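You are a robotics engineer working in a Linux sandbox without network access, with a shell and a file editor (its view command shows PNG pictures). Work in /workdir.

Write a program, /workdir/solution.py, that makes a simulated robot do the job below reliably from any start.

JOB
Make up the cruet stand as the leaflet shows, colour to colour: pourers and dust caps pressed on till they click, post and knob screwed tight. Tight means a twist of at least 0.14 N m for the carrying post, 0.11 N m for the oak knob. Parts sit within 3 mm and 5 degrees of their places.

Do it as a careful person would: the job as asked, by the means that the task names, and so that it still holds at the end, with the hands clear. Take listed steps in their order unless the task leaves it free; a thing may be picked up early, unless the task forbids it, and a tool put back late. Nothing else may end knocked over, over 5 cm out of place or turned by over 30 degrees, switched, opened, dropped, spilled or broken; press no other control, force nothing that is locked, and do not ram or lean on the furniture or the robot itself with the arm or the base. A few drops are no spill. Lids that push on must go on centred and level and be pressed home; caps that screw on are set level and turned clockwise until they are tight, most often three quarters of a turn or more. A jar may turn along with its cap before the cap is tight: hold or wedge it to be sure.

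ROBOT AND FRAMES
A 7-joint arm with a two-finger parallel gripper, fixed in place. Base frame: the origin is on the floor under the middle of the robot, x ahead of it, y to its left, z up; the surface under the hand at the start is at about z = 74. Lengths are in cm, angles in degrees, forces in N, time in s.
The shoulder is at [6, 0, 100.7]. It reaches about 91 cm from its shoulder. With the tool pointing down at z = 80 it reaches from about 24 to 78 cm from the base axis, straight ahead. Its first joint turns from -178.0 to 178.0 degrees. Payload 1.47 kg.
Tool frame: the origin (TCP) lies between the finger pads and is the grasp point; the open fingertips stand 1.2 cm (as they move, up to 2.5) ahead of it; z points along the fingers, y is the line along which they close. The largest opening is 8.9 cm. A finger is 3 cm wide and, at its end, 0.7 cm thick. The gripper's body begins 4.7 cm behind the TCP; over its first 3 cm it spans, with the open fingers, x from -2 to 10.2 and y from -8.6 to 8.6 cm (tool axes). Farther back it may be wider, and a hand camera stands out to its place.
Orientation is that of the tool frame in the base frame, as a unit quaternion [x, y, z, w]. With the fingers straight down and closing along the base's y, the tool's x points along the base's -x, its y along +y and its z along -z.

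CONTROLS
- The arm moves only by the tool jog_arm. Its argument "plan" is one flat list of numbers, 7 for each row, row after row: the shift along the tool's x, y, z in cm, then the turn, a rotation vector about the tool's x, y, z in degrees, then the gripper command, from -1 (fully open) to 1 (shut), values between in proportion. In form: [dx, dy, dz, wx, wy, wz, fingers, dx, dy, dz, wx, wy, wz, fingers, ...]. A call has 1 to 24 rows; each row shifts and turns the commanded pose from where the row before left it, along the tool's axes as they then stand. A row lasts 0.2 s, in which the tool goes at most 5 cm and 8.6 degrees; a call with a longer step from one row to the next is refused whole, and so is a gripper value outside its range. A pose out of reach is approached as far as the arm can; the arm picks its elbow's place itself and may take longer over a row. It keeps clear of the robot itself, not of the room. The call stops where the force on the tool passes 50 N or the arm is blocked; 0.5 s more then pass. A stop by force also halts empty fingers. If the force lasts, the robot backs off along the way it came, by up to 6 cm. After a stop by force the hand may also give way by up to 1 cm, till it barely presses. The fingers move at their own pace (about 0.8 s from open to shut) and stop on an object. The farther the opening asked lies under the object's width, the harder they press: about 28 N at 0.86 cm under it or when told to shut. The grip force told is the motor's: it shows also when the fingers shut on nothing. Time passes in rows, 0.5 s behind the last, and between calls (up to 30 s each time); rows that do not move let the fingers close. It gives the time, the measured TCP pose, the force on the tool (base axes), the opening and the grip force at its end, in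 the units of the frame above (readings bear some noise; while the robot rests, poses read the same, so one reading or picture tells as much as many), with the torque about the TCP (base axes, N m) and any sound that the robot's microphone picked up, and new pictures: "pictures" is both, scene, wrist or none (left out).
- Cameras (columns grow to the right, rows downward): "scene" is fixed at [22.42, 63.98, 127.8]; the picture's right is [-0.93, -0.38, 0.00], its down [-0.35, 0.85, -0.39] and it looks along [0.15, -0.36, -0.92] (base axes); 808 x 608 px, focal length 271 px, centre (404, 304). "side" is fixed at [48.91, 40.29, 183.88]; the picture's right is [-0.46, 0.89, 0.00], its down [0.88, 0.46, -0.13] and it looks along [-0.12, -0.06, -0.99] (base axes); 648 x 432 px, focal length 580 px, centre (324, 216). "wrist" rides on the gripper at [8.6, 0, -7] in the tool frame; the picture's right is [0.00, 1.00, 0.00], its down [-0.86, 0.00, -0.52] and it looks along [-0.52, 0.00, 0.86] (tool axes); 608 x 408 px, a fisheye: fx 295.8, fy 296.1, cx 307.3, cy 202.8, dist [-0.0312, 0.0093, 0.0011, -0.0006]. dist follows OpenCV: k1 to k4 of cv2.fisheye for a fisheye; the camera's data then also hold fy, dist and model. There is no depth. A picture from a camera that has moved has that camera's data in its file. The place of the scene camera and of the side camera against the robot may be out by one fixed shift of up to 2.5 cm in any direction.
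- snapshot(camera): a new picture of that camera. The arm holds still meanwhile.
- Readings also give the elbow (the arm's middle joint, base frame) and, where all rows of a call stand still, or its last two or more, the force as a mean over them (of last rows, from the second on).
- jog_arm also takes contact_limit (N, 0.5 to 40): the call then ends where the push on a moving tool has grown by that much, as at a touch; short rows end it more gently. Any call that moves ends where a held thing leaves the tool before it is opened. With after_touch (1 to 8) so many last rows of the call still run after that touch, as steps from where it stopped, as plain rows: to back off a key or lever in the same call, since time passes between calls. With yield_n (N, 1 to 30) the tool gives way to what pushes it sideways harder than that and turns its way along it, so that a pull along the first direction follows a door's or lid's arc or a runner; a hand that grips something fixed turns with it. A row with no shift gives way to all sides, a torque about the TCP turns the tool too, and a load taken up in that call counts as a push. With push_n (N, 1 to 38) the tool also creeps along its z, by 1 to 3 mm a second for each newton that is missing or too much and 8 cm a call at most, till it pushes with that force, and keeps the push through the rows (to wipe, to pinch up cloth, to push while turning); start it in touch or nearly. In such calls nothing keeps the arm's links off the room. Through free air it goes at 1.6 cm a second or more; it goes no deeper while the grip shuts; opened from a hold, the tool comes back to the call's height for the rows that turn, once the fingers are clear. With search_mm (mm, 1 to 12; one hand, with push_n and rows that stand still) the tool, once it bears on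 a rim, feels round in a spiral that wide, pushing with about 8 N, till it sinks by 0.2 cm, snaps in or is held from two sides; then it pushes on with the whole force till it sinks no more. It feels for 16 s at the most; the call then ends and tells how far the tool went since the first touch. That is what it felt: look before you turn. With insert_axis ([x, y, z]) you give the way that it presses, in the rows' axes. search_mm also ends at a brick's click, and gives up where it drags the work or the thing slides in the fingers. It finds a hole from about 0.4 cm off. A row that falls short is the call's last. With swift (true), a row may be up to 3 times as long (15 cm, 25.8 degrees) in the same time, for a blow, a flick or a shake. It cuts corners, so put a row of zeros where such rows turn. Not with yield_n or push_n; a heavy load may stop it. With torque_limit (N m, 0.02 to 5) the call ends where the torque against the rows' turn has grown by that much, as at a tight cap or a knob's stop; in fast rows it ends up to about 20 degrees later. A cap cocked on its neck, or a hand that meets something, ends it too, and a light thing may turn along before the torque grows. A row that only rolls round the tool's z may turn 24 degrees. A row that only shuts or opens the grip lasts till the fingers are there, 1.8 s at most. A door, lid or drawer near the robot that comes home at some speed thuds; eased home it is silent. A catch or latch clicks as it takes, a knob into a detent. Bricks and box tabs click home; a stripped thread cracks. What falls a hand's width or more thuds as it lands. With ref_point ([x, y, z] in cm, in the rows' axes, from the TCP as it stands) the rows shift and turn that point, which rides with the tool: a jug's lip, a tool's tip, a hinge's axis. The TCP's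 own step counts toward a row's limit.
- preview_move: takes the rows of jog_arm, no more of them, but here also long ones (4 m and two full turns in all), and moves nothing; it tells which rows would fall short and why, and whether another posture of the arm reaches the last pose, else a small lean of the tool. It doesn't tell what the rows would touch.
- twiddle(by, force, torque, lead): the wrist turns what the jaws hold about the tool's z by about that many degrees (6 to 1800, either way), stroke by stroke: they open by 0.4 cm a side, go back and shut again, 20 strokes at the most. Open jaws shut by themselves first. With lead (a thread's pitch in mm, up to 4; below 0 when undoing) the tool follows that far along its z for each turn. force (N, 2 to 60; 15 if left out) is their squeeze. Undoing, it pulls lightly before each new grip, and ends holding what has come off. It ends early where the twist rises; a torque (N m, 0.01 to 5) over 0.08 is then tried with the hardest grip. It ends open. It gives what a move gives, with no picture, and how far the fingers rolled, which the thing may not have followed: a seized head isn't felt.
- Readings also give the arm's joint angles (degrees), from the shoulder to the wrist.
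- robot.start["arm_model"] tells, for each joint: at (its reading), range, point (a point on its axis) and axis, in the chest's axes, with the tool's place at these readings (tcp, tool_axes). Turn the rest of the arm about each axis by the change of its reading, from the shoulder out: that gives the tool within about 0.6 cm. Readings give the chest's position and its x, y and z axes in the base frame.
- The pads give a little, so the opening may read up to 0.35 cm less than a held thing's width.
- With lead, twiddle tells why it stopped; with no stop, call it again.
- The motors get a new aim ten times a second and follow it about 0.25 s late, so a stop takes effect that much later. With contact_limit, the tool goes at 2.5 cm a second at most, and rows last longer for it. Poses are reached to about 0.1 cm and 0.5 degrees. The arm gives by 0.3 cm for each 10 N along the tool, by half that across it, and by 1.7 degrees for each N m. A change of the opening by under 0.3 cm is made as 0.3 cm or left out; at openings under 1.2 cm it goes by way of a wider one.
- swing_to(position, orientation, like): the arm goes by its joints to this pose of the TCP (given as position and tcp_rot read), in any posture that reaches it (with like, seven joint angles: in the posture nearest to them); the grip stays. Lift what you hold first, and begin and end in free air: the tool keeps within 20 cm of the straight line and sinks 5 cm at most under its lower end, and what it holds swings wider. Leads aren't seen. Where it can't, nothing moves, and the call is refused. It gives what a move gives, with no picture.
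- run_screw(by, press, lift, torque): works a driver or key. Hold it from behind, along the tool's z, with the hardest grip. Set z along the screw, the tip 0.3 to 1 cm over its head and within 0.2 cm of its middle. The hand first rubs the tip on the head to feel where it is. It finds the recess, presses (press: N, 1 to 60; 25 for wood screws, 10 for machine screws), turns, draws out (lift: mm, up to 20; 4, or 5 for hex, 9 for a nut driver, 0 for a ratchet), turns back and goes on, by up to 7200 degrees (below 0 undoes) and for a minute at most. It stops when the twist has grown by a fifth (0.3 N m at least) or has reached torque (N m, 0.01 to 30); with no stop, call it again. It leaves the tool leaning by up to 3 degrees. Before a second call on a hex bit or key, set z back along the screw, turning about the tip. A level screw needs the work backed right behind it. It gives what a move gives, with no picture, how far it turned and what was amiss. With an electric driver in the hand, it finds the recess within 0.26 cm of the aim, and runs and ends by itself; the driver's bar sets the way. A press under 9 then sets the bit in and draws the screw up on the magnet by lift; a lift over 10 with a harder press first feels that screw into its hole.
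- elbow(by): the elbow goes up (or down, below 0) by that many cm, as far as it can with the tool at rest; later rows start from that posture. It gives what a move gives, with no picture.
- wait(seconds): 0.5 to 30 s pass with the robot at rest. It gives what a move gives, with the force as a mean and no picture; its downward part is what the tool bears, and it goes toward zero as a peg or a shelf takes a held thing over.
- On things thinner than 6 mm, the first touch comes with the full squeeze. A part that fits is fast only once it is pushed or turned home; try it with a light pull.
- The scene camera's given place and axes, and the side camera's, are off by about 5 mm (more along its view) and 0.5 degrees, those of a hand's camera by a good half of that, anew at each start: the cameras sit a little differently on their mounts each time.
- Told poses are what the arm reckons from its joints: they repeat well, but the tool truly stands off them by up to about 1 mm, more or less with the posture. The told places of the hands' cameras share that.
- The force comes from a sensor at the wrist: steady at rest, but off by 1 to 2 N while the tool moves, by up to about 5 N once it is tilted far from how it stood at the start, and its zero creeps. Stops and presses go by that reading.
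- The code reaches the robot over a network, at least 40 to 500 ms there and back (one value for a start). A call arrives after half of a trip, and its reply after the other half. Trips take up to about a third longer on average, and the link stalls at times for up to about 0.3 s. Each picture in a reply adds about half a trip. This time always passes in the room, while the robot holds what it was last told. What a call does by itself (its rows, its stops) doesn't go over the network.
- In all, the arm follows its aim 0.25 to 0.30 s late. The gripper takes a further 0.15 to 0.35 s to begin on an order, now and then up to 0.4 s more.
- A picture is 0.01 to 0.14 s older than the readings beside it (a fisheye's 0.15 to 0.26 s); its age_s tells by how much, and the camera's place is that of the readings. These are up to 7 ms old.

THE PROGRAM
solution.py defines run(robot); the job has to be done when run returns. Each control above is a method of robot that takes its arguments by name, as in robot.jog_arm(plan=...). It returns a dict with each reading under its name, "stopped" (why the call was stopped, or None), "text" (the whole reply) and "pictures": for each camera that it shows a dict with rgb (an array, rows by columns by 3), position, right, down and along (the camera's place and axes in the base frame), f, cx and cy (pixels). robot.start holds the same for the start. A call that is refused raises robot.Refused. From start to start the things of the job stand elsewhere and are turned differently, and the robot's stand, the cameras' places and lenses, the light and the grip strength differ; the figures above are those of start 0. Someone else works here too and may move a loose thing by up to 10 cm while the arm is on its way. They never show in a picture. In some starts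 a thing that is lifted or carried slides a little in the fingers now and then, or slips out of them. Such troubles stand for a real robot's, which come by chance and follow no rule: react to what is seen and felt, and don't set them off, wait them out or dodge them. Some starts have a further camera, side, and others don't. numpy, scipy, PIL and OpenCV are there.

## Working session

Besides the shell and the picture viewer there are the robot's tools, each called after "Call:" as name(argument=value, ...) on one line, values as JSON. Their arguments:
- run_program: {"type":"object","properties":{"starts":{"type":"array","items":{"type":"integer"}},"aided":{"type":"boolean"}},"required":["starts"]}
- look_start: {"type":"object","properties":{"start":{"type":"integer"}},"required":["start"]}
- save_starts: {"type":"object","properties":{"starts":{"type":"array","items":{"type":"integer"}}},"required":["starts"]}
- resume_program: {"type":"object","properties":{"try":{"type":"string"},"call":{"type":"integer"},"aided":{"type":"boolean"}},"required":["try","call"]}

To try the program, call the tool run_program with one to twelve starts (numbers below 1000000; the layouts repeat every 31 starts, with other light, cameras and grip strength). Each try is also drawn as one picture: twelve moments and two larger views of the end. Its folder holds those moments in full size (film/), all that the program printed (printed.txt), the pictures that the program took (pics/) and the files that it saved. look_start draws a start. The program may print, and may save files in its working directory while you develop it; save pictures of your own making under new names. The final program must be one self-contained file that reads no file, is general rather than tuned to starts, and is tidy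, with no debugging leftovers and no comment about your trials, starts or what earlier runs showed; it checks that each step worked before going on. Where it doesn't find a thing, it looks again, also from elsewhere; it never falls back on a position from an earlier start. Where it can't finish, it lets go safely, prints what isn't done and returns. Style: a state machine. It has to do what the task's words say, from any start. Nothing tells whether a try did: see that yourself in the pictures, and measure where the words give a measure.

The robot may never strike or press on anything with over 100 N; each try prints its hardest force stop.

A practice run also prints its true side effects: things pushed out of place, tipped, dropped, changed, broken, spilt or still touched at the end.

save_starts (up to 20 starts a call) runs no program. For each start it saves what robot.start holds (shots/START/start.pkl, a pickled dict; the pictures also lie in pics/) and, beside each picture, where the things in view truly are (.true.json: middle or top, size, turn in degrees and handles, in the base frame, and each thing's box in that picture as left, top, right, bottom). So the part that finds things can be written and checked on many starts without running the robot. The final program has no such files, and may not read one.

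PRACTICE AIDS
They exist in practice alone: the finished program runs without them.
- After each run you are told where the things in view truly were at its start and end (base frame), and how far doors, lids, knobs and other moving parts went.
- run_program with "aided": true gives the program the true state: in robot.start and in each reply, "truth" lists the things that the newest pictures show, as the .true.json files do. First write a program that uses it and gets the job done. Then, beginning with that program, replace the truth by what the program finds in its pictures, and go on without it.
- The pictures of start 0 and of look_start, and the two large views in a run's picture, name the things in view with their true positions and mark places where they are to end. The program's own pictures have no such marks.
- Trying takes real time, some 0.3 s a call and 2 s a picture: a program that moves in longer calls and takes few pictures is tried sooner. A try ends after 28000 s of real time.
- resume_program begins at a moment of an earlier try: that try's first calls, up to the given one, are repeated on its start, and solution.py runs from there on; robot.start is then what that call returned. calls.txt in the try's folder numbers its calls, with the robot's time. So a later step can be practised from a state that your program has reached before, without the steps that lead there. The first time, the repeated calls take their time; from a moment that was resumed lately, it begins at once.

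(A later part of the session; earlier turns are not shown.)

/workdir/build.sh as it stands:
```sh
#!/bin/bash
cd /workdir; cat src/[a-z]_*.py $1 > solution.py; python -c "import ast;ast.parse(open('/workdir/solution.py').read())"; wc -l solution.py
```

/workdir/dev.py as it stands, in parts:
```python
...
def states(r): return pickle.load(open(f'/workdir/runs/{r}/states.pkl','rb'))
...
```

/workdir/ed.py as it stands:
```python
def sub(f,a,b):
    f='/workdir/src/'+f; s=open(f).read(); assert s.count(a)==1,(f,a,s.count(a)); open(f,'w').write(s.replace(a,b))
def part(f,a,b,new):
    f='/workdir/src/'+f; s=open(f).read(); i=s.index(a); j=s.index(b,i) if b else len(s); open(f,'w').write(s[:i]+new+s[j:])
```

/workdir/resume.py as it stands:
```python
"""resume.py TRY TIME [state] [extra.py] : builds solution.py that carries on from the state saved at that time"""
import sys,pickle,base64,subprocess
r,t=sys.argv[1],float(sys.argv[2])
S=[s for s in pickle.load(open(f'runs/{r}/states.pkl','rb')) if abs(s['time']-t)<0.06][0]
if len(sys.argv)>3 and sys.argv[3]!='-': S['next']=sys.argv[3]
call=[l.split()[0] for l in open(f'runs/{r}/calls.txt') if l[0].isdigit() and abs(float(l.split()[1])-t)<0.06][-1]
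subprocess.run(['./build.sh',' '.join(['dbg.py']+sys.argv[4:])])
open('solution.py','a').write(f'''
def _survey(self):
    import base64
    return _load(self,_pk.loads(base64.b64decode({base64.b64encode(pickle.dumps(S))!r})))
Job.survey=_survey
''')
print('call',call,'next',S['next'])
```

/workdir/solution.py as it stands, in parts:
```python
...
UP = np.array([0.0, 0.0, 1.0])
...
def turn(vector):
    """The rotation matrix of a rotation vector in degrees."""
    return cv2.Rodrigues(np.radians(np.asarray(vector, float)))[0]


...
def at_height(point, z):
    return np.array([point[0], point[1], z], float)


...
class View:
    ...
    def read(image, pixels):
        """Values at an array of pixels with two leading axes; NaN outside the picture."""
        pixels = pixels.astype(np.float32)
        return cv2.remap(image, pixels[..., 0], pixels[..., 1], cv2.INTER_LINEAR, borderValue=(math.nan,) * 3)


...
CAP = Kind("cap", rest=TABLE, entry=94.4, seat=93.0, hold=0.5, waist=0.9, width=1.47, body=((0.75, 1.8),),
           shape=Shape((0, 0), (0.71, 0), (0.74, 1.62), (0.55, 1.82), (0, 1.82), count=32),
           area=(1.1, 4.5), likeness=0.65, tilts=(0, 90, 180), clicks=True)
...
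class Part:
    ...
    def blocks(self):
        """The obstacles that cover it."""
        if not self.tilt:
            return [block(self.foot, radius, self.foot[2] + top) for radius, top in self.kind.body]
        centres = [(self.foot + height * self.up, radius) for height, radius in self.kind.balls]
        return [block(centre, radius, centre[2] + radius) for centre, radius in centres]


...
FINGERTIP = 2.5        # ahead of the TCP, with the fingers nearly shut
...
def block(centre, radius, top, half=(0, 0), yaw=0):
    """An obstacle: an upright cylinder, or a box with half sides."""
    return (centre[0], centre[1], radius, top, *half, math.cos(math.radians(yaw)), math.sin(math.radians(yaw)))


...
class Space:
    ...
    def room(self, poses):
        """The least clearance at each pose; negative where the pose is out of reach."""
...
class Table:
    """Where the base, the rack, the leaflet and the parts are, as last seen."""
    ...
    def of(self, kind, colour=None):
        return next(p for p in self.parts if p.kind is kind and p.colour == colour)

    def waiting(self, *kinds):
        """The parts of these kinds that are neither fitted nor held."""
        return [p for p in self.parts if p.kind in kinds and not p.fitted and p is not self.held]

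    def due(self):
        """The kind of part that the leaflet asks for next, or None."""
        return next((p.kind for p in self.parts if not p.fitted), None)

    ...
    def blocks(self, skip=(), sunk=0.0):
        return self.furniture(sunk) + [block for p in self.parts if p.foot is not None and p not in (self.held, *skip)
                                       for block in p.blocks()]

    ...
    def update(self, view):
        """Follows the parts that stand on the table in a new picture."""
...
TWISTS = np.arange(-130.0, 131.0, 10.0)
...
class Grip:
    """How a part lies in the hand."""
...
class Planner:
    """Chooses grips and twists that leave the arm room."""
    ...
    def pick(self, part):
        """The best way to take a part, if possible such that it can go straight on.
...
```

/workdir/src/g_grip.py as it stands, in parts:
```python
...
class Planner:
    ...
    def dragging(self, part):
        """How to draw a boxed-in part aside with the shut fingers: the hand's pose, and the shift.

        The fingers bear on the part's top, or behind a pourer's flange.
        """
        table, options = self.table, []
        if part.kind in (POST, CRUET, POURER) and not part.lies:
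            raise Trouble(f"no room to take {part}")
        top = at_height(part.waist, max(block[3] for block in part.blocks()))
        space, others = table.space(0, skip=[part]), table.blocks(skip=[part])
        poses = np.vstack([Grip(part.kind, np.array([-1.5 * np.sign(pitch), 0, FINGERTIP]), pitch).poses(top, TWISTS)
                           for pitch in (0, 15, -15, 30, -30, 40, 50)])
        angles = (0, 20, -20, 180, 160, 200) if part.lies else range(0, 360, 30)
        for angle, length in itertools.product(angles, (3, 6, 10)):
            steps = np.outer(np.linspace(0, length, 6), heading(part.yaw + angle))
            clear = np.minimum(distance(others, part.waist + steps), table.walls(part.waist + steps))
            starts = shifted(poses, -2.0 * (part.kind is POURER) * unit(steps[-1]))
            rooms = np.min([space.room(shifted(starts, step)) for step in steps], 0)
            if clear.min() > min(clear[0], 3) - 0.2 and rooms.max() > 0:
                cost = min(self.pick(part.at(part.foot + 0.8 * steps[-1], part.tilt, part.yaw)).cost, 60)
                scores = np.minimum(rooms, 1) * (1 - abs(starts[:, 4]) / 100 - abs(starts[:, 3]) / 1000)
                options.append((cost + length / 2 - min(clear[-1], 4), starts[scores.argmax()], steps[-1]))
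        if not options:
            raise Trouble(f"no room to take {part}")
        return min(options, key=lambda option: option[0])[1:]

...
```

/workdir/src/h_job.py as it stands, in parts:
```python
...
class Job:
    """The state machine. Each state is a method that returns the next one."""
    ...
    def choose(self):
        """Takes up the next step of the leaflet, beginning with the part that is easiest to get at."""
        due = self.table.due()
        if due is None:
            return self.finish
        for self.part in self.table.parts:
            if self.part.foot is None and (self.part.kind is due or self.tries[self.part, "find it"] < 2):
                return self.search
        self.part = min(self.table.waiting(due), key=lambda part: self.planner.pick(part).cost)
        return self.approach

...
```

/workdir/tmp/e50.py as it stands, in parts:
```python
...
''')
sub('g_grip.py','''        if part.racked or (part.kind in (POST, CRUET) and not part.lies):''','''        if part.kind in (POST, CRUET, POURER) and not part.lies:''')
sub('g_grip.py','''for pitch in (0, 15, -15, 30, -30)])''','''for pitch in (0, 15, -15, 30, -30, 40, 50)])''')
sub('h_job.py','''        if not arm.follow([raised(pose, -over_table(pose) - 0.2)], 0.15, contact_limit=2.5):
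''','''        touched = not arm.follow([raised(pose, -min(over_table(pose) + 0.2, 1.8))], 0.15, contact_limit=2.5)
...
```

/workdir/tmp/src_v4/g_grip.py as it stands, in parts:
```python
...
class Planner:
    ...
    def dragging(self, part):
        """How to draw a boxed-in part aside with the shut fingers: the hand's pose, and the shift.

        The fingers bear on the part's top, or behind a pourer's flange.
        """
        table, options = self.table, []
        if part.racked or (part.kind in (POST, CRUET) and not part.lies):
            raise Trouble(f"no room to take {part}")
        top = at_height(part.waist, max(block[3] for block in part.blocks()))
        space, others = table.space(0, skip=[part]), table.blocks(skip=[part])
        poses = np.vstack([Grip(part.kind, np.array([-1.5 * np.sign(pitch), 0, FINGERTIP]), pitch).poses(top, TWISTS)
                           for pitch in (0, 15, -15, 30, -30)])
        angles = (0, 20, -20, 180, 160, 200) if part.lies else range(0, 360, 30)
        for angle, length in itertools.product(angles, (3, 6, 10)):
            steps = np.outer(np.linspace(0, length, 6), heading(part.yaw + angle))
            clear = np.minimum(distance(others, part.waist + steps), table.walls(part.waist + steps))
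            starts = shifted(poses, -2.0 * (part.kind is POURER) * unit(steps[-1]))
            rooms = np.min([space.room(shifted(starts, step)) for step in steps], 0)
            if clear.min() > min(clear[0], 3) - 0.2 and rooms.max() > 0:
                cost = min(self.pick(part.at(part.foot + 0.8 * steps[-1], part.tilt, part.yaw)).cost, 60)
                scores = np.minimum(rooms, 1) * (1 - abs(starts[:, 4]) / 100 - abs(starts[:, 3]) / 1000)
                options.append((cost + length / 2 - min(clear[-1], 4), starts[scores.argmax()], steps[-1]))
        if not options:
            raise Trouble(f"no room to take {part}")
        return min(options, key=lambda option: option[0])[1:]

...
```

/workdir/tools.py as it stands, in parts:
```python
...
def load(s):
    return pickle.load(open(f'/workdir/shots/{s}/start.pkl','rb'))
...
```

```bash
cd /workdir && cat > tmp/c2.py <<'E'
import sys,pickle,json,cv2,numpy as np
exec(open('/workdir/solution.py').read())
np.set_printoptions(suppress=True,precision=2,linewidth=200)
S=[s for s in pickle.load(open('runs/049_start4/states.pkl','rb')) if abs(s['time']-778.3)<0.06][-1]
table=T=Table(); vars(T).update(S['table'])
for p,d in zip(T.parts,S['parts']): vars(p).update(d)
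part=T.of(CAP,'blue'); print(T.base, turn(-T.base[2]*UP)@(part.waist-at_height(T.base,0)), part.yaw-T.base[2])
top = at_height(part.waist, max(block[3] for block in part.blocks()))
space, others = table.space(0, skip=[part]), table.blocks(skip=[part])
for pitch in (0,15,30,40,50,60,-15,-30):
    poses=Grip(part.kind, np.array([-1.5 * np.sign(pitch), 0, FINGERTIP]), pitch).poses(top, TWISTS)
    print(pitch,space.room(poses).round(1))
E
./p tmp/c2.py
```

```text
[  34.78   40.79 -134.55] [ 9.65 -2.76 74.75] 296.2628140933498
0 [-0.8 -1.3 -1.8 -1.8 -1.8 -1.8 -1.3 -0.8 -0.5 -0.5 -0.6 -1.  -1.5 -1.5 -1.  -1.5 -2.4 -1.9 -1.4 -2.4 -2.4 -2.4 -1.9 -1.8 -1.3 -0.8 -0.5]
15 [-1.8 -1.8 -2.2 -2.1 -1.4 -1.1 -0.7 -0.6 -0.6 -0.6 -0.6 -1.3 -1.7 -1.7 -1.3 -0.7 -1.2 -0.8 -0.9 -1.9 -2.4 -1.9 -1.8 -1.8 -1.8 -1.8 -1.5]
30 [-2.8 -3.4 -3.9 -3.6 -2.7 -1.5 -0.9 -0.7 -0.4 -0.7 -1.4 -2.1 -2.4 -2.4 -2.  -1.4 -0.6 -0.6 -0.6 -0.6 -0.6 -0.5 -0.8 -1.4 -2.  -2.2 -2.3]
40 [-2.7 -3.9 -4.6 -4.2 -3.  -1.8 -1.8 -1.  -0.4 -0.4 -0.5 -0.5 -0.5 -0.5 -0.4 -0.4 -0.5 -0.5 -0.5 -0.5 -0.4 -0.4 -0.3 -0.6 -1.4 -2.  -2.3]
50 [-3.6 -3.8 -3.8 -3.8 -3.2 -1.8 -1.8 -0.4 -0.2 -0.3 -0.3 -0.3 -0.3 -0.2 -0.2 -0.2 -0.2 -0.3 -0.3 -0.3 -0.3 -0.2 -0.2 -0.1 -0.5 -1.4 -2. ]
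60 [-4.  -3.8 -3.8 -3.8 -2.5 -2.  -1.  -0.1 -0.1 -0.1 -0.1 -0.1 -0.   0.   0.1  0.1  0.  -0.  -0.1 -0.1 -0.1 -0.1 -0.1 -0.1 -0.2 -0.6 -1.5]
-15 [-0.6 -0.7 -1.1 -1.4 -1.8 -1.8 -1.8 -1.8 -1.5 -1.9 -2.2 -2.5 -2.7 -2.7 -2.5 -2.2 -2.4 -2.2 -1.8 -2.4 -2.4 -2.4 -1.8 -1.1 -0.7 -0.6 -0.6]
-30 [-0.6 -0.6 -0.6 -0.5 -0.8 -1.4 -2.  -2.2 -2.3 -2.7 -3.5 -3.8 -3.8 -3.8 -3.8 -4.  -4.8 -4.5 -2.8 -3.4 -3.9 -3.6 -2.7 -1.5 -0.9 -0.7 -0.4]
```

```bash
cd /workdir && cat > tmp/e51.py <<'E'
from ed import *
sub('g_grip.py','''for pitch in (0, 15, -15, 30, -30, 40, 50)])''','''for pitch in (0, 15, -15, 30, -30)])''')
E
./p tmp/e51.py; grep -H -B1 "drag>" runs/0[34]*/log.txt | sed -E 's/ +/ /g' | cut -c1-190 | tail -50
```

```text
runs/033_start45/log.txt-t1129.2 take>drag pourer (blue) q3 12 n0 cpu0 
runs/033_start45/log.txt:t1149.3 drag>inspect pourer (blue) q3 22 n6 cpu1 <touch z79.31>
--
runs/033_start45/log.txt-t1165.1 approach>drag pourer (blue) q3 11 n0 cpu0 pitch -30 twist -63 cost inf foot [15.73 56.46 75.3 ] T90 Y145 
runs/033_start45/log.txt:t1187.3 drag>inspect pourer (blue) q3 29 n8 cpu1 <touch z79.3>
--
runs/033_start45/log.txt-t1203.0 approach>drag pourer (blue) q3 16 n0 cpu0 pitch -30 twist -63 cost inf foot [15.68 56.46 75.3 ] T90 Y145 
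runs/033_start45/log.txt:t1225.5 drag>inspect pourer (blue) q3 34 n8 cpu1 <touch z79.26>
--
runs/033_start45/log.txt-t1241.3 approach>drag pourer (blue) q3 20 n0 cpu0 pitch -30 twist -64 cost inf foot [15.72 56.53 75.3 ] T90 Y146 
runs/033_start45/log.txt:t1263.4 drag>inspect pourer (blue) q3 38 n8 cpu1 <touch z79.29>
--
runs/036_start45/log.txt-t1129.2 take>drag pourer (blue) q3 12 n0 cpu0 
runs/036_start45/log.txt:t1148.2 drag>inspect pourer (blue) q3 14 n6 cpu1 <touch z79.31>
--
runs/036_start45/log.txt-t1166.9 approach>drag pourer (blue) q3 8 n0 cpu0 pitch -30 twist -82 cost inf foot [21.53 56.39 75.3 ] T90 Y159 
runs/036_start45/log.txt:t1184.9 drag>inspect pourer (blue) q3 26 n5 cpu2 <touch z78.27>
--
runs/036_start45/log.txt-t1201.0 approach>drag pourer (blue) q3 10 n0 cpu0 pitch -30 twist -91 cost inf foot [23. 56.89 75.3 ] T90 Y166 
runs/036_start45/log.txt:t1224.5 drag>inspect pourer (blue) q3 27 n8 cpu1 <touch z78.23>
--
runs/047_start26/log.txt-t207.9 approach>drag post q3 19 n0 cpu0 pitch -30.0 twist -91 cost inf foot [10.76 41.39 78.52] T99.33820388702763 Y-161 err [-0.27 -0.03 0.03] tilt 102
runs/047_start26/log.txt:t231.2 drag>inspect post q3 15 n6 cpu1 <touch z82.09>
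--
runs/047_start26/log.txt-t248.7 approach>drag post q3 38 n0 cpu0 pitch -30.000000000000014 twist 88 cost inf foot [10.52 41.55 79.37] T102.68337690529204 Y-159 err [-0.2 -0.04 -0.23] tilt 10
runs/047_start26/log.txt:t275.6 drag>inspect post q3 32 n5 cpu1 <touch z82.43>
--
runs/047_start26/log.txt-t293.0 approach>drag post q3 38 n0 cpu0 pitch -30.0 twist 88 cost inf foot [10.63 41.52 79.31] T101.61613616342146 Y-160 err [-0.24 -0.1 -0.35] tilt 102 !!
runs/047_start26/log.txt:t320.0 drag>inspect post q3 31 n5 cpu1 <touch z82.04>
--
runs/047_start26/log.txt-t338.2 approach>drag post q3 38 n0 cpu0 pitch -29.999999999999986 twist 88 cost inf foot [10.6 41.5 79.29] T101.64603538935263 Y-160 err [-0.22 -0.07 -0.33] tilt 102
runs/047_start26/log.txt:t367.0 drag>inspect post q3 31 n8 cpu1 <touch z82.73>
--
runs/047_start26/log.txt-t384.3 approach>drag post q3 39 n0 cpu0 pitch -30.0 twist 88 cost inf foot [10.53 41.52 79.35] T102.64456295953465 Y-160 err [-0.19 -0.08 -0.22] tilt 102
runs/047_start26/log.txt:t413.6 drag>inspect post q3 28 n8 cpu1 <touch z82.63>
--
runs/049_start12/log.txt-t737.4 approach>drag pourer (yellow) q3 17 n0 cpu0 pitch -30 twist 13 cost inf foot [51.78 25.4 75.3 ] T90 Y15 err [0.05 0.04 0. ] tilt 90
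runs/049_start12/log.txt:t754.1 drag>inspect pourer (yellow) q3 7 n5 cpu1 <touch z78.6>
--
runs/049_start15/log.txt-t310.5 approach>drag cruet (green) q3 31 n0 cpu0 pitch -30 twist -117 cost inf foot [24.3 58.32 79.19] T90 Y-159 err [-0.14 0.21 0.01] tilt 90
runs/049_start15/log.txt:t326.0 drag>inspect cruet (green) q3 36 n5 cpu1 <touch z82.72>
--
runs/049_start30/log.txt-t815.4 approach>drag pourer (yellow) q3 8 n0 cpu0 pitch 0 twist -130 cost inf foot [40.32 45.26 76.93] err [ 0.18 -0.16 -0.13] tilt 0
runs/049_start30/log.txt:t832.5 drag>inspect pourer (yellow) q3 -1 n8 cpu1 <touch z88.89>
--
runs/049_start30/log.txt-t850.4 approach>drag pourer (yellow) q3 8 n0 cpu0 pitch 0 twist -130 cost inf foot [40.31 45.19 77.03] err [ 0.19 -0.09 -0.23] tilt 0
runs/049_start30/log.txt:t868.1 drag>inspect pourer (yellow) q3 4 n8 cpu1 <touch z88.93>
--
runs/049_start30/log.txt-t886.1 approach>drag pourer (yellow) q3 11 n0 cpu0 pitch 0 twist -130 cost inf foot [40.31 45.42 76.98] err [ 0.09 -0.12 -0.18] tilt 0
runs/049_start30/log.txt:t912.7 drag>inspect pourer (yellow) q3 25 n7 cpu2 <touch z85.22>
```

```bash
cd /workdir && n=$(grep -n FORCED-SLIP runs/049_start15/log.txt | tail -1 | cut -d: -f1); tail -n +$n runs/049_start15/log.txt | sed -E 's/ +/ /g; s/w [0-9.]+ g [0-9.]+ F \[[^]]*\] //' | cut -c1-220; python resume.py 049_start12 737.4
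```

```text
t0 FORCED-SLIP cruet (green) [27. 58.73 78.95] place [24.26 57.64 75.2 ]
t210.3 carry cruet (green) EXC !! Slipped() [26.15 58.24 96.15 0.04 0.23] [0.2, -0.3, 0.0] 0.0
t214.7 slipped>inspect cruet (green) q3 27 n7 cpu0 foot [26.17 58.38 74. ] err [-8.37 -2.48 -1.7 ] tilt 90 !!
t229.5 inspect>choose cruet (green) q3 9 n4 cpu3 foot [24.3 58.32 79.19] T90 Y-159 err [-0.04 0.01 0.01] tilt 90
t237.5 approach>take cruet (yellow) q3 35 n1 cpu0 pitch 0 twist 0 cost 2.9 foot [ 4.95 57.34 74. ] err [-0.05 0.06 0. ] tilt 0
t245.9 take>carry cruet (yellow) q3 36 n5 cpu0 foot [ 5.01 57.31 76.02] err [ 0.02 0.08 -0.02] tilt 1
t251.0 carry>insert cruet (yellow) q3 19 n1 cpu0 foot [30.82 50.9 78.81] err [ 0.08 0.01 -0.01] tilt 0 aim [0. 0.] tw 40.0 P 0 <see_held [ 0.11 0.13 -0.03 0.19] [0.81]>
t257.8 insert>check cruet (yellow) q3 18 n2 cpu0 foot [30.75 50.98 75.19] err [0.05 0.03 0.01] tilt 0 <touch z89.32>
t260.9 check>choose cruet (yellow) q3 19 n2 cpu0 err [ 0.01 0.03 -0. ] tilt 0 <sits [ 0.08 -0.03 -0.1 ] [0.67]>
t265.5 approach>take cruet (blue) q3 32 n1 cpu0 pitch 0 twist 0 cost 3.1 foot [ 5.6 42.55 74. ] err [0. 0.05 0. ] tilt 0
t271.6 take>carry cruet (blue) q3 33 n3 cpu0 foot [ 5.49 42.5 76.01] err [-0.01 0.1 -0.01] tilt 0
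t274.8 carry>insert cruet (blue) q3 24 n1 cpu0 foot [24.13 44.51 78.94] err [0.08 0.02 0.06] tilt 0 aim [0. 0.] tw 20.0 P 0 <see_held [ 0.12 0.02 -0.04 0.29] [0.77]>
t281.7 insert>check cruet (blue) q3 24 n2 cpu0 foot [24.06 44.46 75.22] err [ 0.06 0.02 -0.02] tilt 1 <touch z89.43>
t285.0 check>choose cruet (blue) q3 24 n2 cpu0 err [ 0.11 0.09 -0. ] tilt 0 <sits [ 0.11 0.02 -0.15] [0.66]>
t288.3 approach>take cruet (red) q3 32 n1 cpu0 pitch 12 twist 0 cost 4.3 foot [19.09 73.09 74. ] err [0.01 0.01 0. ] tilt 0
t296.3 take>carry cruet (red) q3 25 n4 cpu0 foot [19.09 73.1 76.04] err [ 0.01 -0. 0.06] tilt 0
t300.4 carry>insert cruet (red) q3 30 n1 cpu0 foot [17.39 51.13 78.74] err [ 0.01 -0.01 0.06] tilt 0 aim [0. 0.] tw 30.0 P 12
t307.4 insert>check cruet (red) q3 29 n2 cpu0 foot [17.46 51.21 75.19] err [0.04 0. 0.01] tilt 0 <touch z89.59>
t310.5 check>choose cruet (red) q3 31 n2 cpu0 err [ 0.02 0.05 -0. ] tilt 0 <sits [ 0. 0.02 -0.06] [0.65]>
t310.5 approach>drag cruet (green) q3 31 n0 cpu0 pitch -30 twist -117 cost inf foot [24.3 58.32 79.19] T90 Y-159 err [-0.14 0.21 0.01] tilt 90
t326.0 drag>inspect cruet (green) q3 36 n5 cpu1 <touch z82.72>
t345.3 inspect>search cruet (green) q3 -7 n6 cpu1 
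t365.0 search>inspect cruet (green) q3 -21 n8 cpu3 foot [-4. 91.16 76.45] T90 Y-138 err [-0. -0.01 -0.05] tilt 90
t376.8 inspect>take cruet (green) q3 -51 n2 cpu1 foot [-3.92 91.16 76.45] T90 Y-138 err [-0.04 -0.06 -0.05] tilt 90
t376.8 take>drag cruet (green) q3 -51 n0 cpu0 
t376.8 drag cruet (green) EXC !! Trouble('no room to take cruet (green)') [-17.72 73.52 87.37 39.66 30.3 ] [-0.1, -0.5, 0.0] 8.89
t382.1 finish>None cruet (green) q3 -5 n1 cpu0 
1871 solution.py
call 252 next choose
```

View /workdir/runs/049_start15/film.png

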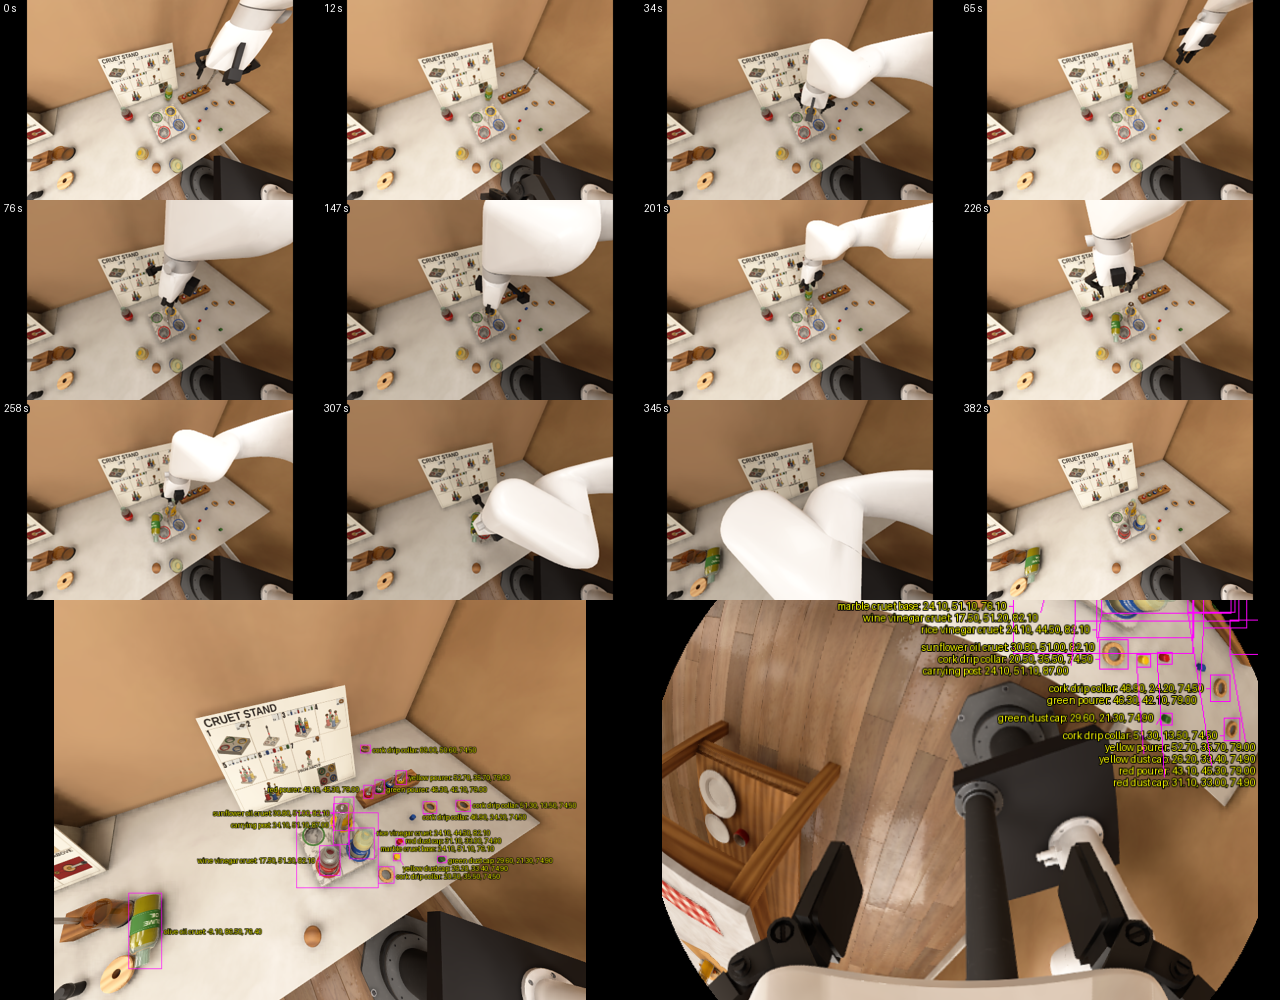

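```bash
cd /workdir && cat > tmp/c3.py <<'E'
import sys,pickle,json,cv2,numpy as np
exec(open('/workdir/solution.py').read().split('import pickle as _pk')[0])
np.set_printoptions(suppress=True,precision=2,linewidth=200)
for r,t in (('049_start15',229.5),('049_start1',457.0),('049_start4',698.1),('049_start30',666.3)):
    S=[s for s in pickle.load(open(f'runs/{r}/states.pkl','rb')) if abs(s['time']-t)<0.06][0]
    table=T=Table(); vars(T).update(S['table'])
    for p,d in zip(T.parts,S['parts']): vars(p).update(d)
    for p in T.waiting(T.due()):
        k=Planner(T).pick(p); print(r,p,p.astray,p.raised,round(k.cost,1),k.grip.pitch,k.grip.tilt,k.twist,k.opening)
E
./p tmp/c3.py
```

```text
049_start15 cruet (blue) False False 3.1 0 0 0.0 4.07
049_start15 cruet (red) False False 4.3 12 0 0.0 4.07
049_start15 cruet (yellow) False False 2.9 0 0 0.0 4.07
049_start15 cruet (green) True True 27.5 60 90 -117.3555769472148 6.64
049_start1 collar (blue) False False 2.9 0 0 30.0 5.74
049_start1 collar (red) False False 3.0 0 0 0.0 5.74
049_start1 collar (yellow) True True inf 0 0 -130.0 4.74
049_start1 collar (green) False False 3.2 0 0 0.0 5.74
049_start4 cap (blue) True False inf 60 90 -100.9215752304028 2.27
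049_start4 cap (red) False False 2.6 0 0 -30.0 3.27
049_start4 cap (yellow) False False 4.4 12 0 0.0 3.27
049_start4 cap (green) True False inf 60 90 -40.153183501251334 2.27
049_start30 pourer (blue) False True 5.1 4.0 0.0 50.0 4.4
049_start30 pourer (red) False True 5.2 4.0 0.0 60.0 4.4
049_start30 pourer (yellow) True True inf 0 0 -130.0 3.4000000000000004
049_start30 pourer (green) False True 4.8 0.0 0.0 -70.0 4.4
```

```bash
cd /workdir && cat > tmp/e52.py <<'E'
from ed import *
sub('h_job.py','''        self.part = min(self.table.waiting(due), key=lambda part: self.planner.pick(part).cost)
''','''        # One that has fallen on the stand goes first, before the others box it in.
        self.part = min(self.table.waiting(due),
                        key=lambda part: self.planner.pick(part).cost - 100 * (part.astray and part.raised))
''')
E
./p tmp/e52.py; python resume.py 049_start15 229.5
```

```text
1873 solution.py
call 44 next choose
```

Call:
resume_program(try="049_start15", call=44, aided=true)

```text
start 15: the program ran to its end; ended at 1056 s after 283 calls; force stops 0; side effects: none; picture: runs/050_start15/film.png
truly, at the start (base frame, cm): marble cruet base middle [24.1, 51.1, 76.1], turned -46.0 degrees; olive oil cruet middle [40.8, 55.4, 80.9], turned 110.0 degrees; cork drip collar middle [51.3, 13.5, 74.5], turned 62.0 degrees; sunflower oil cruet middle [4.9, 57.4, 80.9], turned -115.0 degrees; cork drip collar middle [46.9, 24.2, 74.5], turned -122.0 degrees; wine vinegar cruet middle [19.1, 73.1, 80.9], turned 126.0 degrees; cork drip collar middle [20.5, 35.5, 74.5], turned -6.0 degrees; rice vinegar cruet middle [5.6, 42.6, 80.9], turned 164.0 degrees; cork drip collar middle [69.0, 50.6, 74.5], turned -178.0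 degrees; carrying post middle [56.4, 32.0, 84.7], turned -135.0 degrees; green pourer middle [46.3, 42.1, 79.0], turned -45.0 degrees; green dust cap middle [29.6, 21.3, 74.9], turned -66.0 degrees; yellow pourer middle [52.7, 35.7, 79.0], turned -45.0 degrees; yellow dust cap middle [26.2, 33.4, 74.9], turned -95.0 degrees; red pourer middle [43.1, 45.3, 79.0], turned -45.0 degrees; red dust cap middle [31.1, 33.0, 74.9], turned -145.0 degrees
truly, at the end (base frame, cm): marble cruet base middle [24.1, 51.1, 76.1], turned -46.0 degrees; olive oil cruet middle [24.2, 57.7, 82.1], turned 13.0 degrees; cork drip collar middle [24.2, 57.7, 86.9], turned 118.0 degrees; sunflower oil cruet middle [30.7, 51.1, 82.1], turned 178.0 degrees; cork drip collar middle [17.5, 51.2, 86.9], turned -116.0 degrees; wine vinegar cruet middle [17.5, 51.2, 82.1], turned 94.0 degrees; cork drip collar middle [23.9, 44.4, 86.9], turned 14.0 degrees; rice vinegar cruet middle [24.0, 44.4, 82.1], turned 121.0 degrees; cork drip collar middle [30.7, 51.0, 86.9], turned -112.0 degrees; carrying post middle [24.1, 51.1, 87.0], turned -86.0 degrees; green pourer middle [24.2, 57.7, 90.8], turned -28.0 degrees; green dust cap middle [24.2, 57.7, 93.9], turned -33.0 degrees; yellow pourer middle [30.7, 51.1, 90.8], turned -48.0 degrees; yellow dust cap middle [30.7, 51.1, 93.9], turned -110.0 degrees; red pourer middle [17.5, 51.2, 90.8], turned -59.0 degrees; red dust cap middle [17.5, 51.2, 93.9], turned -121.0 degrees
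```

```bash
cd /workdir && cat > tmp/hook_stop.py <<'E'

# test only: the run ends once the part in trouble is fitted
_choose=Job.choose
def _ch(self):
    if not any(p.astray for p in self.table.parts): return self.finish
    return _choose(self)
_ch.__name__='choose'; Job.choose=_ch
E
python resume.py 049_start9 532.3 - tmp/hook_stop.py
```

```text
1880 solution.py
call 232 next inspect
```

Call:
resume_program(try="049_start9", call=232, aided=true)

```text
start 9: the program ran to its end; ended at 635 s after 43 calls; force stops 0; side effects: none; picture: runs/051_start9/film.png
truly, at the start (base frame, cm): marble cruet base middle [1.8, 54.2, 76.1], turned 8.0 degrees; olive oil cruet middle [-24.8, 59.5, 80.9], turned 141.0 degrees; cork drip collar middle [37.8, 48.3, 74.5], turned -118.0 degrees; sunflower oil cruet middle [-36.7, 41.8, 80.9], turned -116.0 degrees; cork drip collar middle [45.3, 44.6, 74.5], turned 86.0 degrees; wine vinegar cruet middle [-12.7, 43.3, 80.9], turned 90.0 degrees; cork drip collar middle [2.4, 33.5, 74.5], turned -2.0 degrees; rice vinegar cruet middle [-11.7, 36.1, 80.9], turned 155.0 degrees; cork drip collar middle [12.1, 30.1, 74.5], turned 143.0 degrees; carrying post middle [36.0, 59.6, 84.7], turned -92.0 degrees; green pourer middle [21.7, 60.1, 79.0], turned -2.0 degrees; green dust cap middle [50.0, 45.4, 74.9], turned -55.0 degrees; yellow pourer middle [30.7, 59.8, 79.0], turned -2.0 degrees; yellow dust cap middle [12.8, 39.2, 74.9], turned 31.0 degrees; red pourer middle [17.2, 60.3, 79.0], turned -2.0 degrees; red dust cap middle [14.3, 43.2, 74.9], turned 68.0 degrees
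truly, at the end (base frame, cm): marble cruet base middle [1.8, 54.2, 76.1], turned 8.0 degrees; olive oil cruet middle [-3.5, 58.1, 82.1], turned 123.0 degrees; cork drip collar middle [5.8, 59.7, 86.9], turned -85.0 degrees; sunflower oil cruet middle [5.8, 59.6, 82.1], turned -172.0 degrees; cork drip collar middle [-3.5, 58.1, 86.9], turned 142.0 degrees; wine vinegar cruet middle [-2.2, 48.9, 82.1], turned 70.0 degrees; cork drip collar middle [7.2, 50.3, 86.9], turned 10.0 degrees; rice vinegar cruet middle [7.2, 50.3, 82.1], turned 127.0 degrees; cork drip collar middle [-2.1, 48.9, 86.9], turned 154.0 degrees; carrying post middle [1.8, 54.2, 87.0], turned -62.0 degrees; green pourer middle [21.7, 60.1, 79.0], turned -2.0 degrees; green dust cap middle [50.0, 45.4, 74.9], turned -55.0 degrees; yellow pourer middle [30.7, 59.8, 79.0], turned -2.0 degrees; yellow dust cap middle [12.8, 39.2, 74.9], turned 31.0 degrees; red pourer middle [17.2, 60.3, 79.0], turned -2.0 degrees; red dust cap middle [14.3, 43.2, 74.9], turned 68.0 degrees
Not done: pourer (blue)
Not done: pourer (red)
Not done: pourer (yellow)
Not done: pourer (green)
Not done: cap (blue)
Not done: cap (red)
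Not done: cap (yellow)
Not done: cap (green)
Not done: knob
```

```bash
cd /workdir && ls -d runs/05*; cat runs/051_start9/log.txt | sed -E 's/ +/ /g; s/w [0-9.]+ g [0-9.]+ F \[[^]]*\] //' | cut -c1-200; python resume.py 049_start12 737.4 - tmp/hook_stop.py
```

```text
runs/050_start15
runs/051_start9
t546.4 inspect>choose collar (green) q3 -4 n5 cpu1 foot [15.17 65.66 74. ] err [-0.07 -0.06 -0.05] tilt 0
t552.5 approach>take collar (red) q3 -13 n1 cpu0 pitch 0 twist 0 cost 2.9 foot [12.1 30.17 74. ] err [-0. -0.07 -0.05] tilt 0
t559.9 take>carry collar (red) q3 -13 n4 cpu0 foot [12.03 30.15 76.06] err [-0.03 -0.05 -0.01] tilt 0
t563.8 carry>insert collar (red) q3 -4 n1 cpu0 foot [-2.16 48.95 90.83] err [ 0.06 -0.06 0.02] tilt 0 aim [-0.01 -0. ] tw 10.0 P 0 <see_held [-0.06 0.02 0.05 1.81] [0.64]>
t570.6 insert>check collar (red) q3 -3 n2 cpu0 foot [-2.11 48.98 86.43] err [ 0.01 -0.07 0.02] tilt 0 <touch z89.01>
t573.4 check>choose collar (red) q3 -3 n2 cpu0 err [ 0.02 0.02 -0.05] tilt 0 <sits [ 0.02 0.05 -0.08] [0.6]>
t576.2 approach>take collar (blue) q3 -2 n1 cpu0 pitch 0 twist 0 cost 3.2 foot [ 2.43 33.53 74. ] err [-0.03 -0.03 -0.05] tilt 0
t582.8 take>carry collar (blue) q3 -1 n3 cpu0 foot [ 2.44 33.51 76.03] err [-0.04 -0.11 0.02] tilt 0
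t586.1 carry>insert collar (blue) q3 -8 n1 cpu0 foot [ 7. 50.23 91.06] err [ 0.01 -0.03 -0.01] tilt 0 aim [0.01 0.09] tw -20.0 P 0 <see_held [-0.09 -0. 0.06 0.57] [0.71]>
t595.9 insert>check collar (blue) q3 -11 n5 cpu0 foot [ 7.17 50.36 86.42] err [ 0.03 -0.06 0.03] tilt 0 <touch z88.94>
t598.9 check>choose collar (blue) q3 -11 n2 cpu0 err [ 0.03 0.13 -0.05] tilt 0 <sits [ 0.03 0.06 -0.11] [0.59]>
t602.0 approach>take collar (green) q3 -9 n1 cpu0 pitch 20 twist -20 cost 10.0 foot [15.13 65.65 74. ] err [-0.03 -0.05 -0.05] tilt 0
t610.1 take>carry collar (green) q3 -6 n5 cpu0 foot [15.13 65.64 75.97] err [-0.03 -0.04 -0.02] tilt 0
t617.2 carry>insert collar (green) q3 -42 n2 cpu0 foot [-6.41 58.09 93.08] err [0.02 0.01 0.01] tilt 20 aim [-0.07 0. ] tw 100.0 P 20 <see_held [-0.1 -0.11 0.13 1.81] [0.72]>
t628.7 insert>check collar (green) q3 -46 n6 cpu0 foot [-3.48 58.18 86.38] err [-0.02 0.02 0.07] tilt 0 <touch z89.32>
t631.5 check>choose collar (green) q3 -46 n2 cpu0 err [-0.11 -0.06 -0.05] tilt 0 <sits [0.15 0.06 0.03] [0.59]>
t634.6 finish>None collar (green) q3 -20 n1 cpu0 
1880 solution.py
call 252 next choose
```

Call:
resume_program(try="049_start12", call=252, aided=true)

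```text
start 12: the program ran to its end; ended at 875 s after 46 calls; force stops 0; side effects: none; picture: runs/052_start12/film.png
truly, at the start (base frame, cm): marble cruet base middle [50.6, 36.4, 76.1], turned -76.0 degrees; olive oil cruet middle [38.3, 52.9, 80.9], turned 99.0 degrees; cork drip collar middle [39.5, -7.1, 74.5], turned -100.0 degrees; sunflower oil cruet middle [57.2, 66.1, 80.9], turned 106.0 degrees; cork drip collar middle [30.8, 24.0, 74.5], turned 45.0 degrees; wine vinegar cruet middle [32.9, 62.4, 80.9], turned 126.0 degrees; cork drip collar middle [31.1, 10.8, 74.5], turned -86.0 degrees; rice vinegar cruet middle [35.1, 41.0, 80.9], turned 170.0 degrees; cork drip collar middle [72.7, 2.0, 74.5], turned 178.0 degrees; carrying post middle [54.3, -1.0, 84.7], turned 164.0 degrees; green pourer middle [58.2, 12.7, 79.0], turned -106.0 degrees; green dust cap middle [48.4, 19.4, 74.9], turned 57.0 degrees; yellow pourer middle [55.7, 4.1, 79.0], turned -106.0 degrees; yellow dust cap middle [37.0, 27.8, 74.9], turned 4.0 degrees; red pourer middle [59.4, 17.1, 79.0], turned -106.0 degrees; red dust cap middle [39.0, 10.1, 74.9], turned 92.0 degrees
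truly, at the end (base frame, cm): marble cruet base middle [50.6, 36.4, 76.1], turned -76.0 degrees; olive oil cruet middle [54.1, 42.0, 82.1], turned 87.0 degrees; cork drip collar middle [54.1, 42.0, 86.9], turned -46.0 degrees; sunflower oil cruet middle [56.3, 32.8, 82.1], turned 84.0 degrees; cork drip collar middle [47.3, 30.6, 86.9], turned 18.0 degrees; wine vinegar cruet middle [44.9, 39.8, 82.1], turned 64.0 degrees; cork drip collar middle [44.9, 39.8, 86.9], turned -34.0 degrees; rice vinegar cruet middle [47.2, 30.6, 82.1], turned 133.0 degrees; cork drip collar middle [56.3, 32.9, 86.9], turned 168.0 degrees; carrying post middle [50.6, 36.4, 87.0], turned -153.0 degrees; green pourer middle [54.1, 42.0, 90.8], turned -78.0 degrees; green dust cap middle [48.4, 19.4, 74.9], turned 57.0 degrees; yellow pourer middle [56.3, 32.8, 90.8], turned 122.0 degrees; yellow dust cap middle [37.0, 27.8, 74.9], turned 4.0 degrees; red pourer middle [44.9, 39.8, 90.8], turned -118.0 degrees; red dust cap middle [39.0, 10.1, 74.9], turned 92.0 degrees
Not done: cap (blue)
Not done: cap (red)
Not done: cap (yellow)
Not done: cap (green)
Not done: knob
```

```bash
cd /workdir && cat runs/052_start12/log.txt | sed -E 's/ +/ /g; s/w [0-9.]+ g [0-9.]+ F \[[^]]*\] //' | cut -c1-200
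```

```text
t737.4 approach>drag pourer (yellow) q3 17 n0 cpu0 pitch -30 twist 13 cost inf foot [51.78 25.4 75.3 ] T90 Y15 err [0.05 0.04 0. ] tilt 90
t757.0 drag>inspect pourer (yellow) q3 7 n6 cpu3 <touch z78.61>
t778.2 inspect>choose pourer (yellow) q3 18 n5 cpu2 foot [52.2 22.84 75.3 ] T90 Y35 err [-0.06 0.1 0. ] tilt 90
t784.8 approach>take pourer (yellow) q3 34 n1 cpu0 pitch 10 twist -7 cost 39.2 foot [52.21 22.9 75.3 ] T90 Y34 err [-0.09 0.08 0. ] tilt 90
t792.2 take>carry pourer (yellow) q3 28 n3 cpu0 foot [52.18 22.93 77.26] err [-0.07 -0.05 0.02] tilt 90
t792.2 carry>park pourer (yellow) q3 28 n0 cpu0 foot [52.18 22.93 77.26] err [-0.07 -0.05 0.02] tilt 90
t803.7 park>inspect pourer (yellow) q3 37 n4 cpu1 foot [67.75 -1.22 75.3 ] T90 Y81 err [0.17 0.07 0. ] tilt 90 <touch z76.86>
t824.8 inspect>take pourer (yellow) q3 -23 n6 cpu2 foot [67.93 -1.27 75.3 ] T90 Y82 err [0.07 0.11 0. ] tilt 90
t842.0 take>carry pourer (yellow) q3 5 n6 cpu0 foot [68. -1.26 77.33] err [ 0.02 0.09 -0.03] tilt 90
t846.4 carry>insert pourer (yellow) q3 25 n1 cpu0 foot [57.83 28.82 93.31] err [-0.01 0.14 0.02] tilt 69 aim [ 0.03 -0.05] tw -80.0 P 70 <see_held [-0.14 -0.06 0.07 -0.62] [0.68]>
t856.6 insert>press pourer (yellow) q3 42 n3 cpu0 foot [56.32 32.76 87.26] err [-0.01 0.03 0.14] tilt 1 <touch z90.29>
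t865.0 press>check pourer (yellow) q3 42 n6 cpu0 foot [56.33 32.82 87.11] err [-0.01 0.13 0.09] tilt 0 <snap F16.9 z90.11>
t871.3 check>choose pourer (yellow) q3 41 n4 cpu0 err [ 0.03 -0.01 0. ] tilt 0
t874.6 finish>None pourer (yellow) q3 40 n1 cpu0 
```

```bash
cd /workdir && ./build.sh && cp solution.py tmp/final_v2.py && rm -rf tmp/src_v5 && cp -r src tmp/src_v5 && md5sum solution.py && awk 'length>120' solution.py | wc -l; python -m pyflakes solution.py 2>&1 | head; grep -nE "open\(|truth|pickle|print\(|import " solution.py; python - <<'E'
import ast,re
s=open('/workdir/solution.py').read(); t=ast.parse(s)
names=set()
for n in ast.walk(t):
    if isinstance(n,(ast.FunctionDef,ast.ClassDef)): names.add(n.name)
    if isinstance(n,ast.Name) and isinstance(n.ctx,ast.Store): names.add(n.id)
    if isinstance(n,ast.Attribute) and isinstance(n.ctx,ast.Store): names.add(n.attr)
print([n for n in names if len(re.findall(r'\b'+n+r'\b',s))<2])
E
grep -nE "#|\"\"\"" solution.py | grep -iE "trial|start [0-9]|run [0-9]|earlier|debug|test" 
```

```text
1788 solution.py
2162a3af7c630d1b4885355608bafe79  solution.py
0
python3.13: No module named pyflakes
10:import itertools
11:import math
12:from collections import Counter
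13:from contextlib import suppress
14:from dataclasses import dataclass, replace
16:import cv2
17:import numpy as np
18:from scipy.ndimage import center_of_mass
19:from scipy.spatial.transform import Rotation
1329:                    print(f"Stopping: {trouble}")
1333:                print(f"Not done: {part}")
['__str__']
985:    """Moves the hand through poses and keeps the latest readings."""
```

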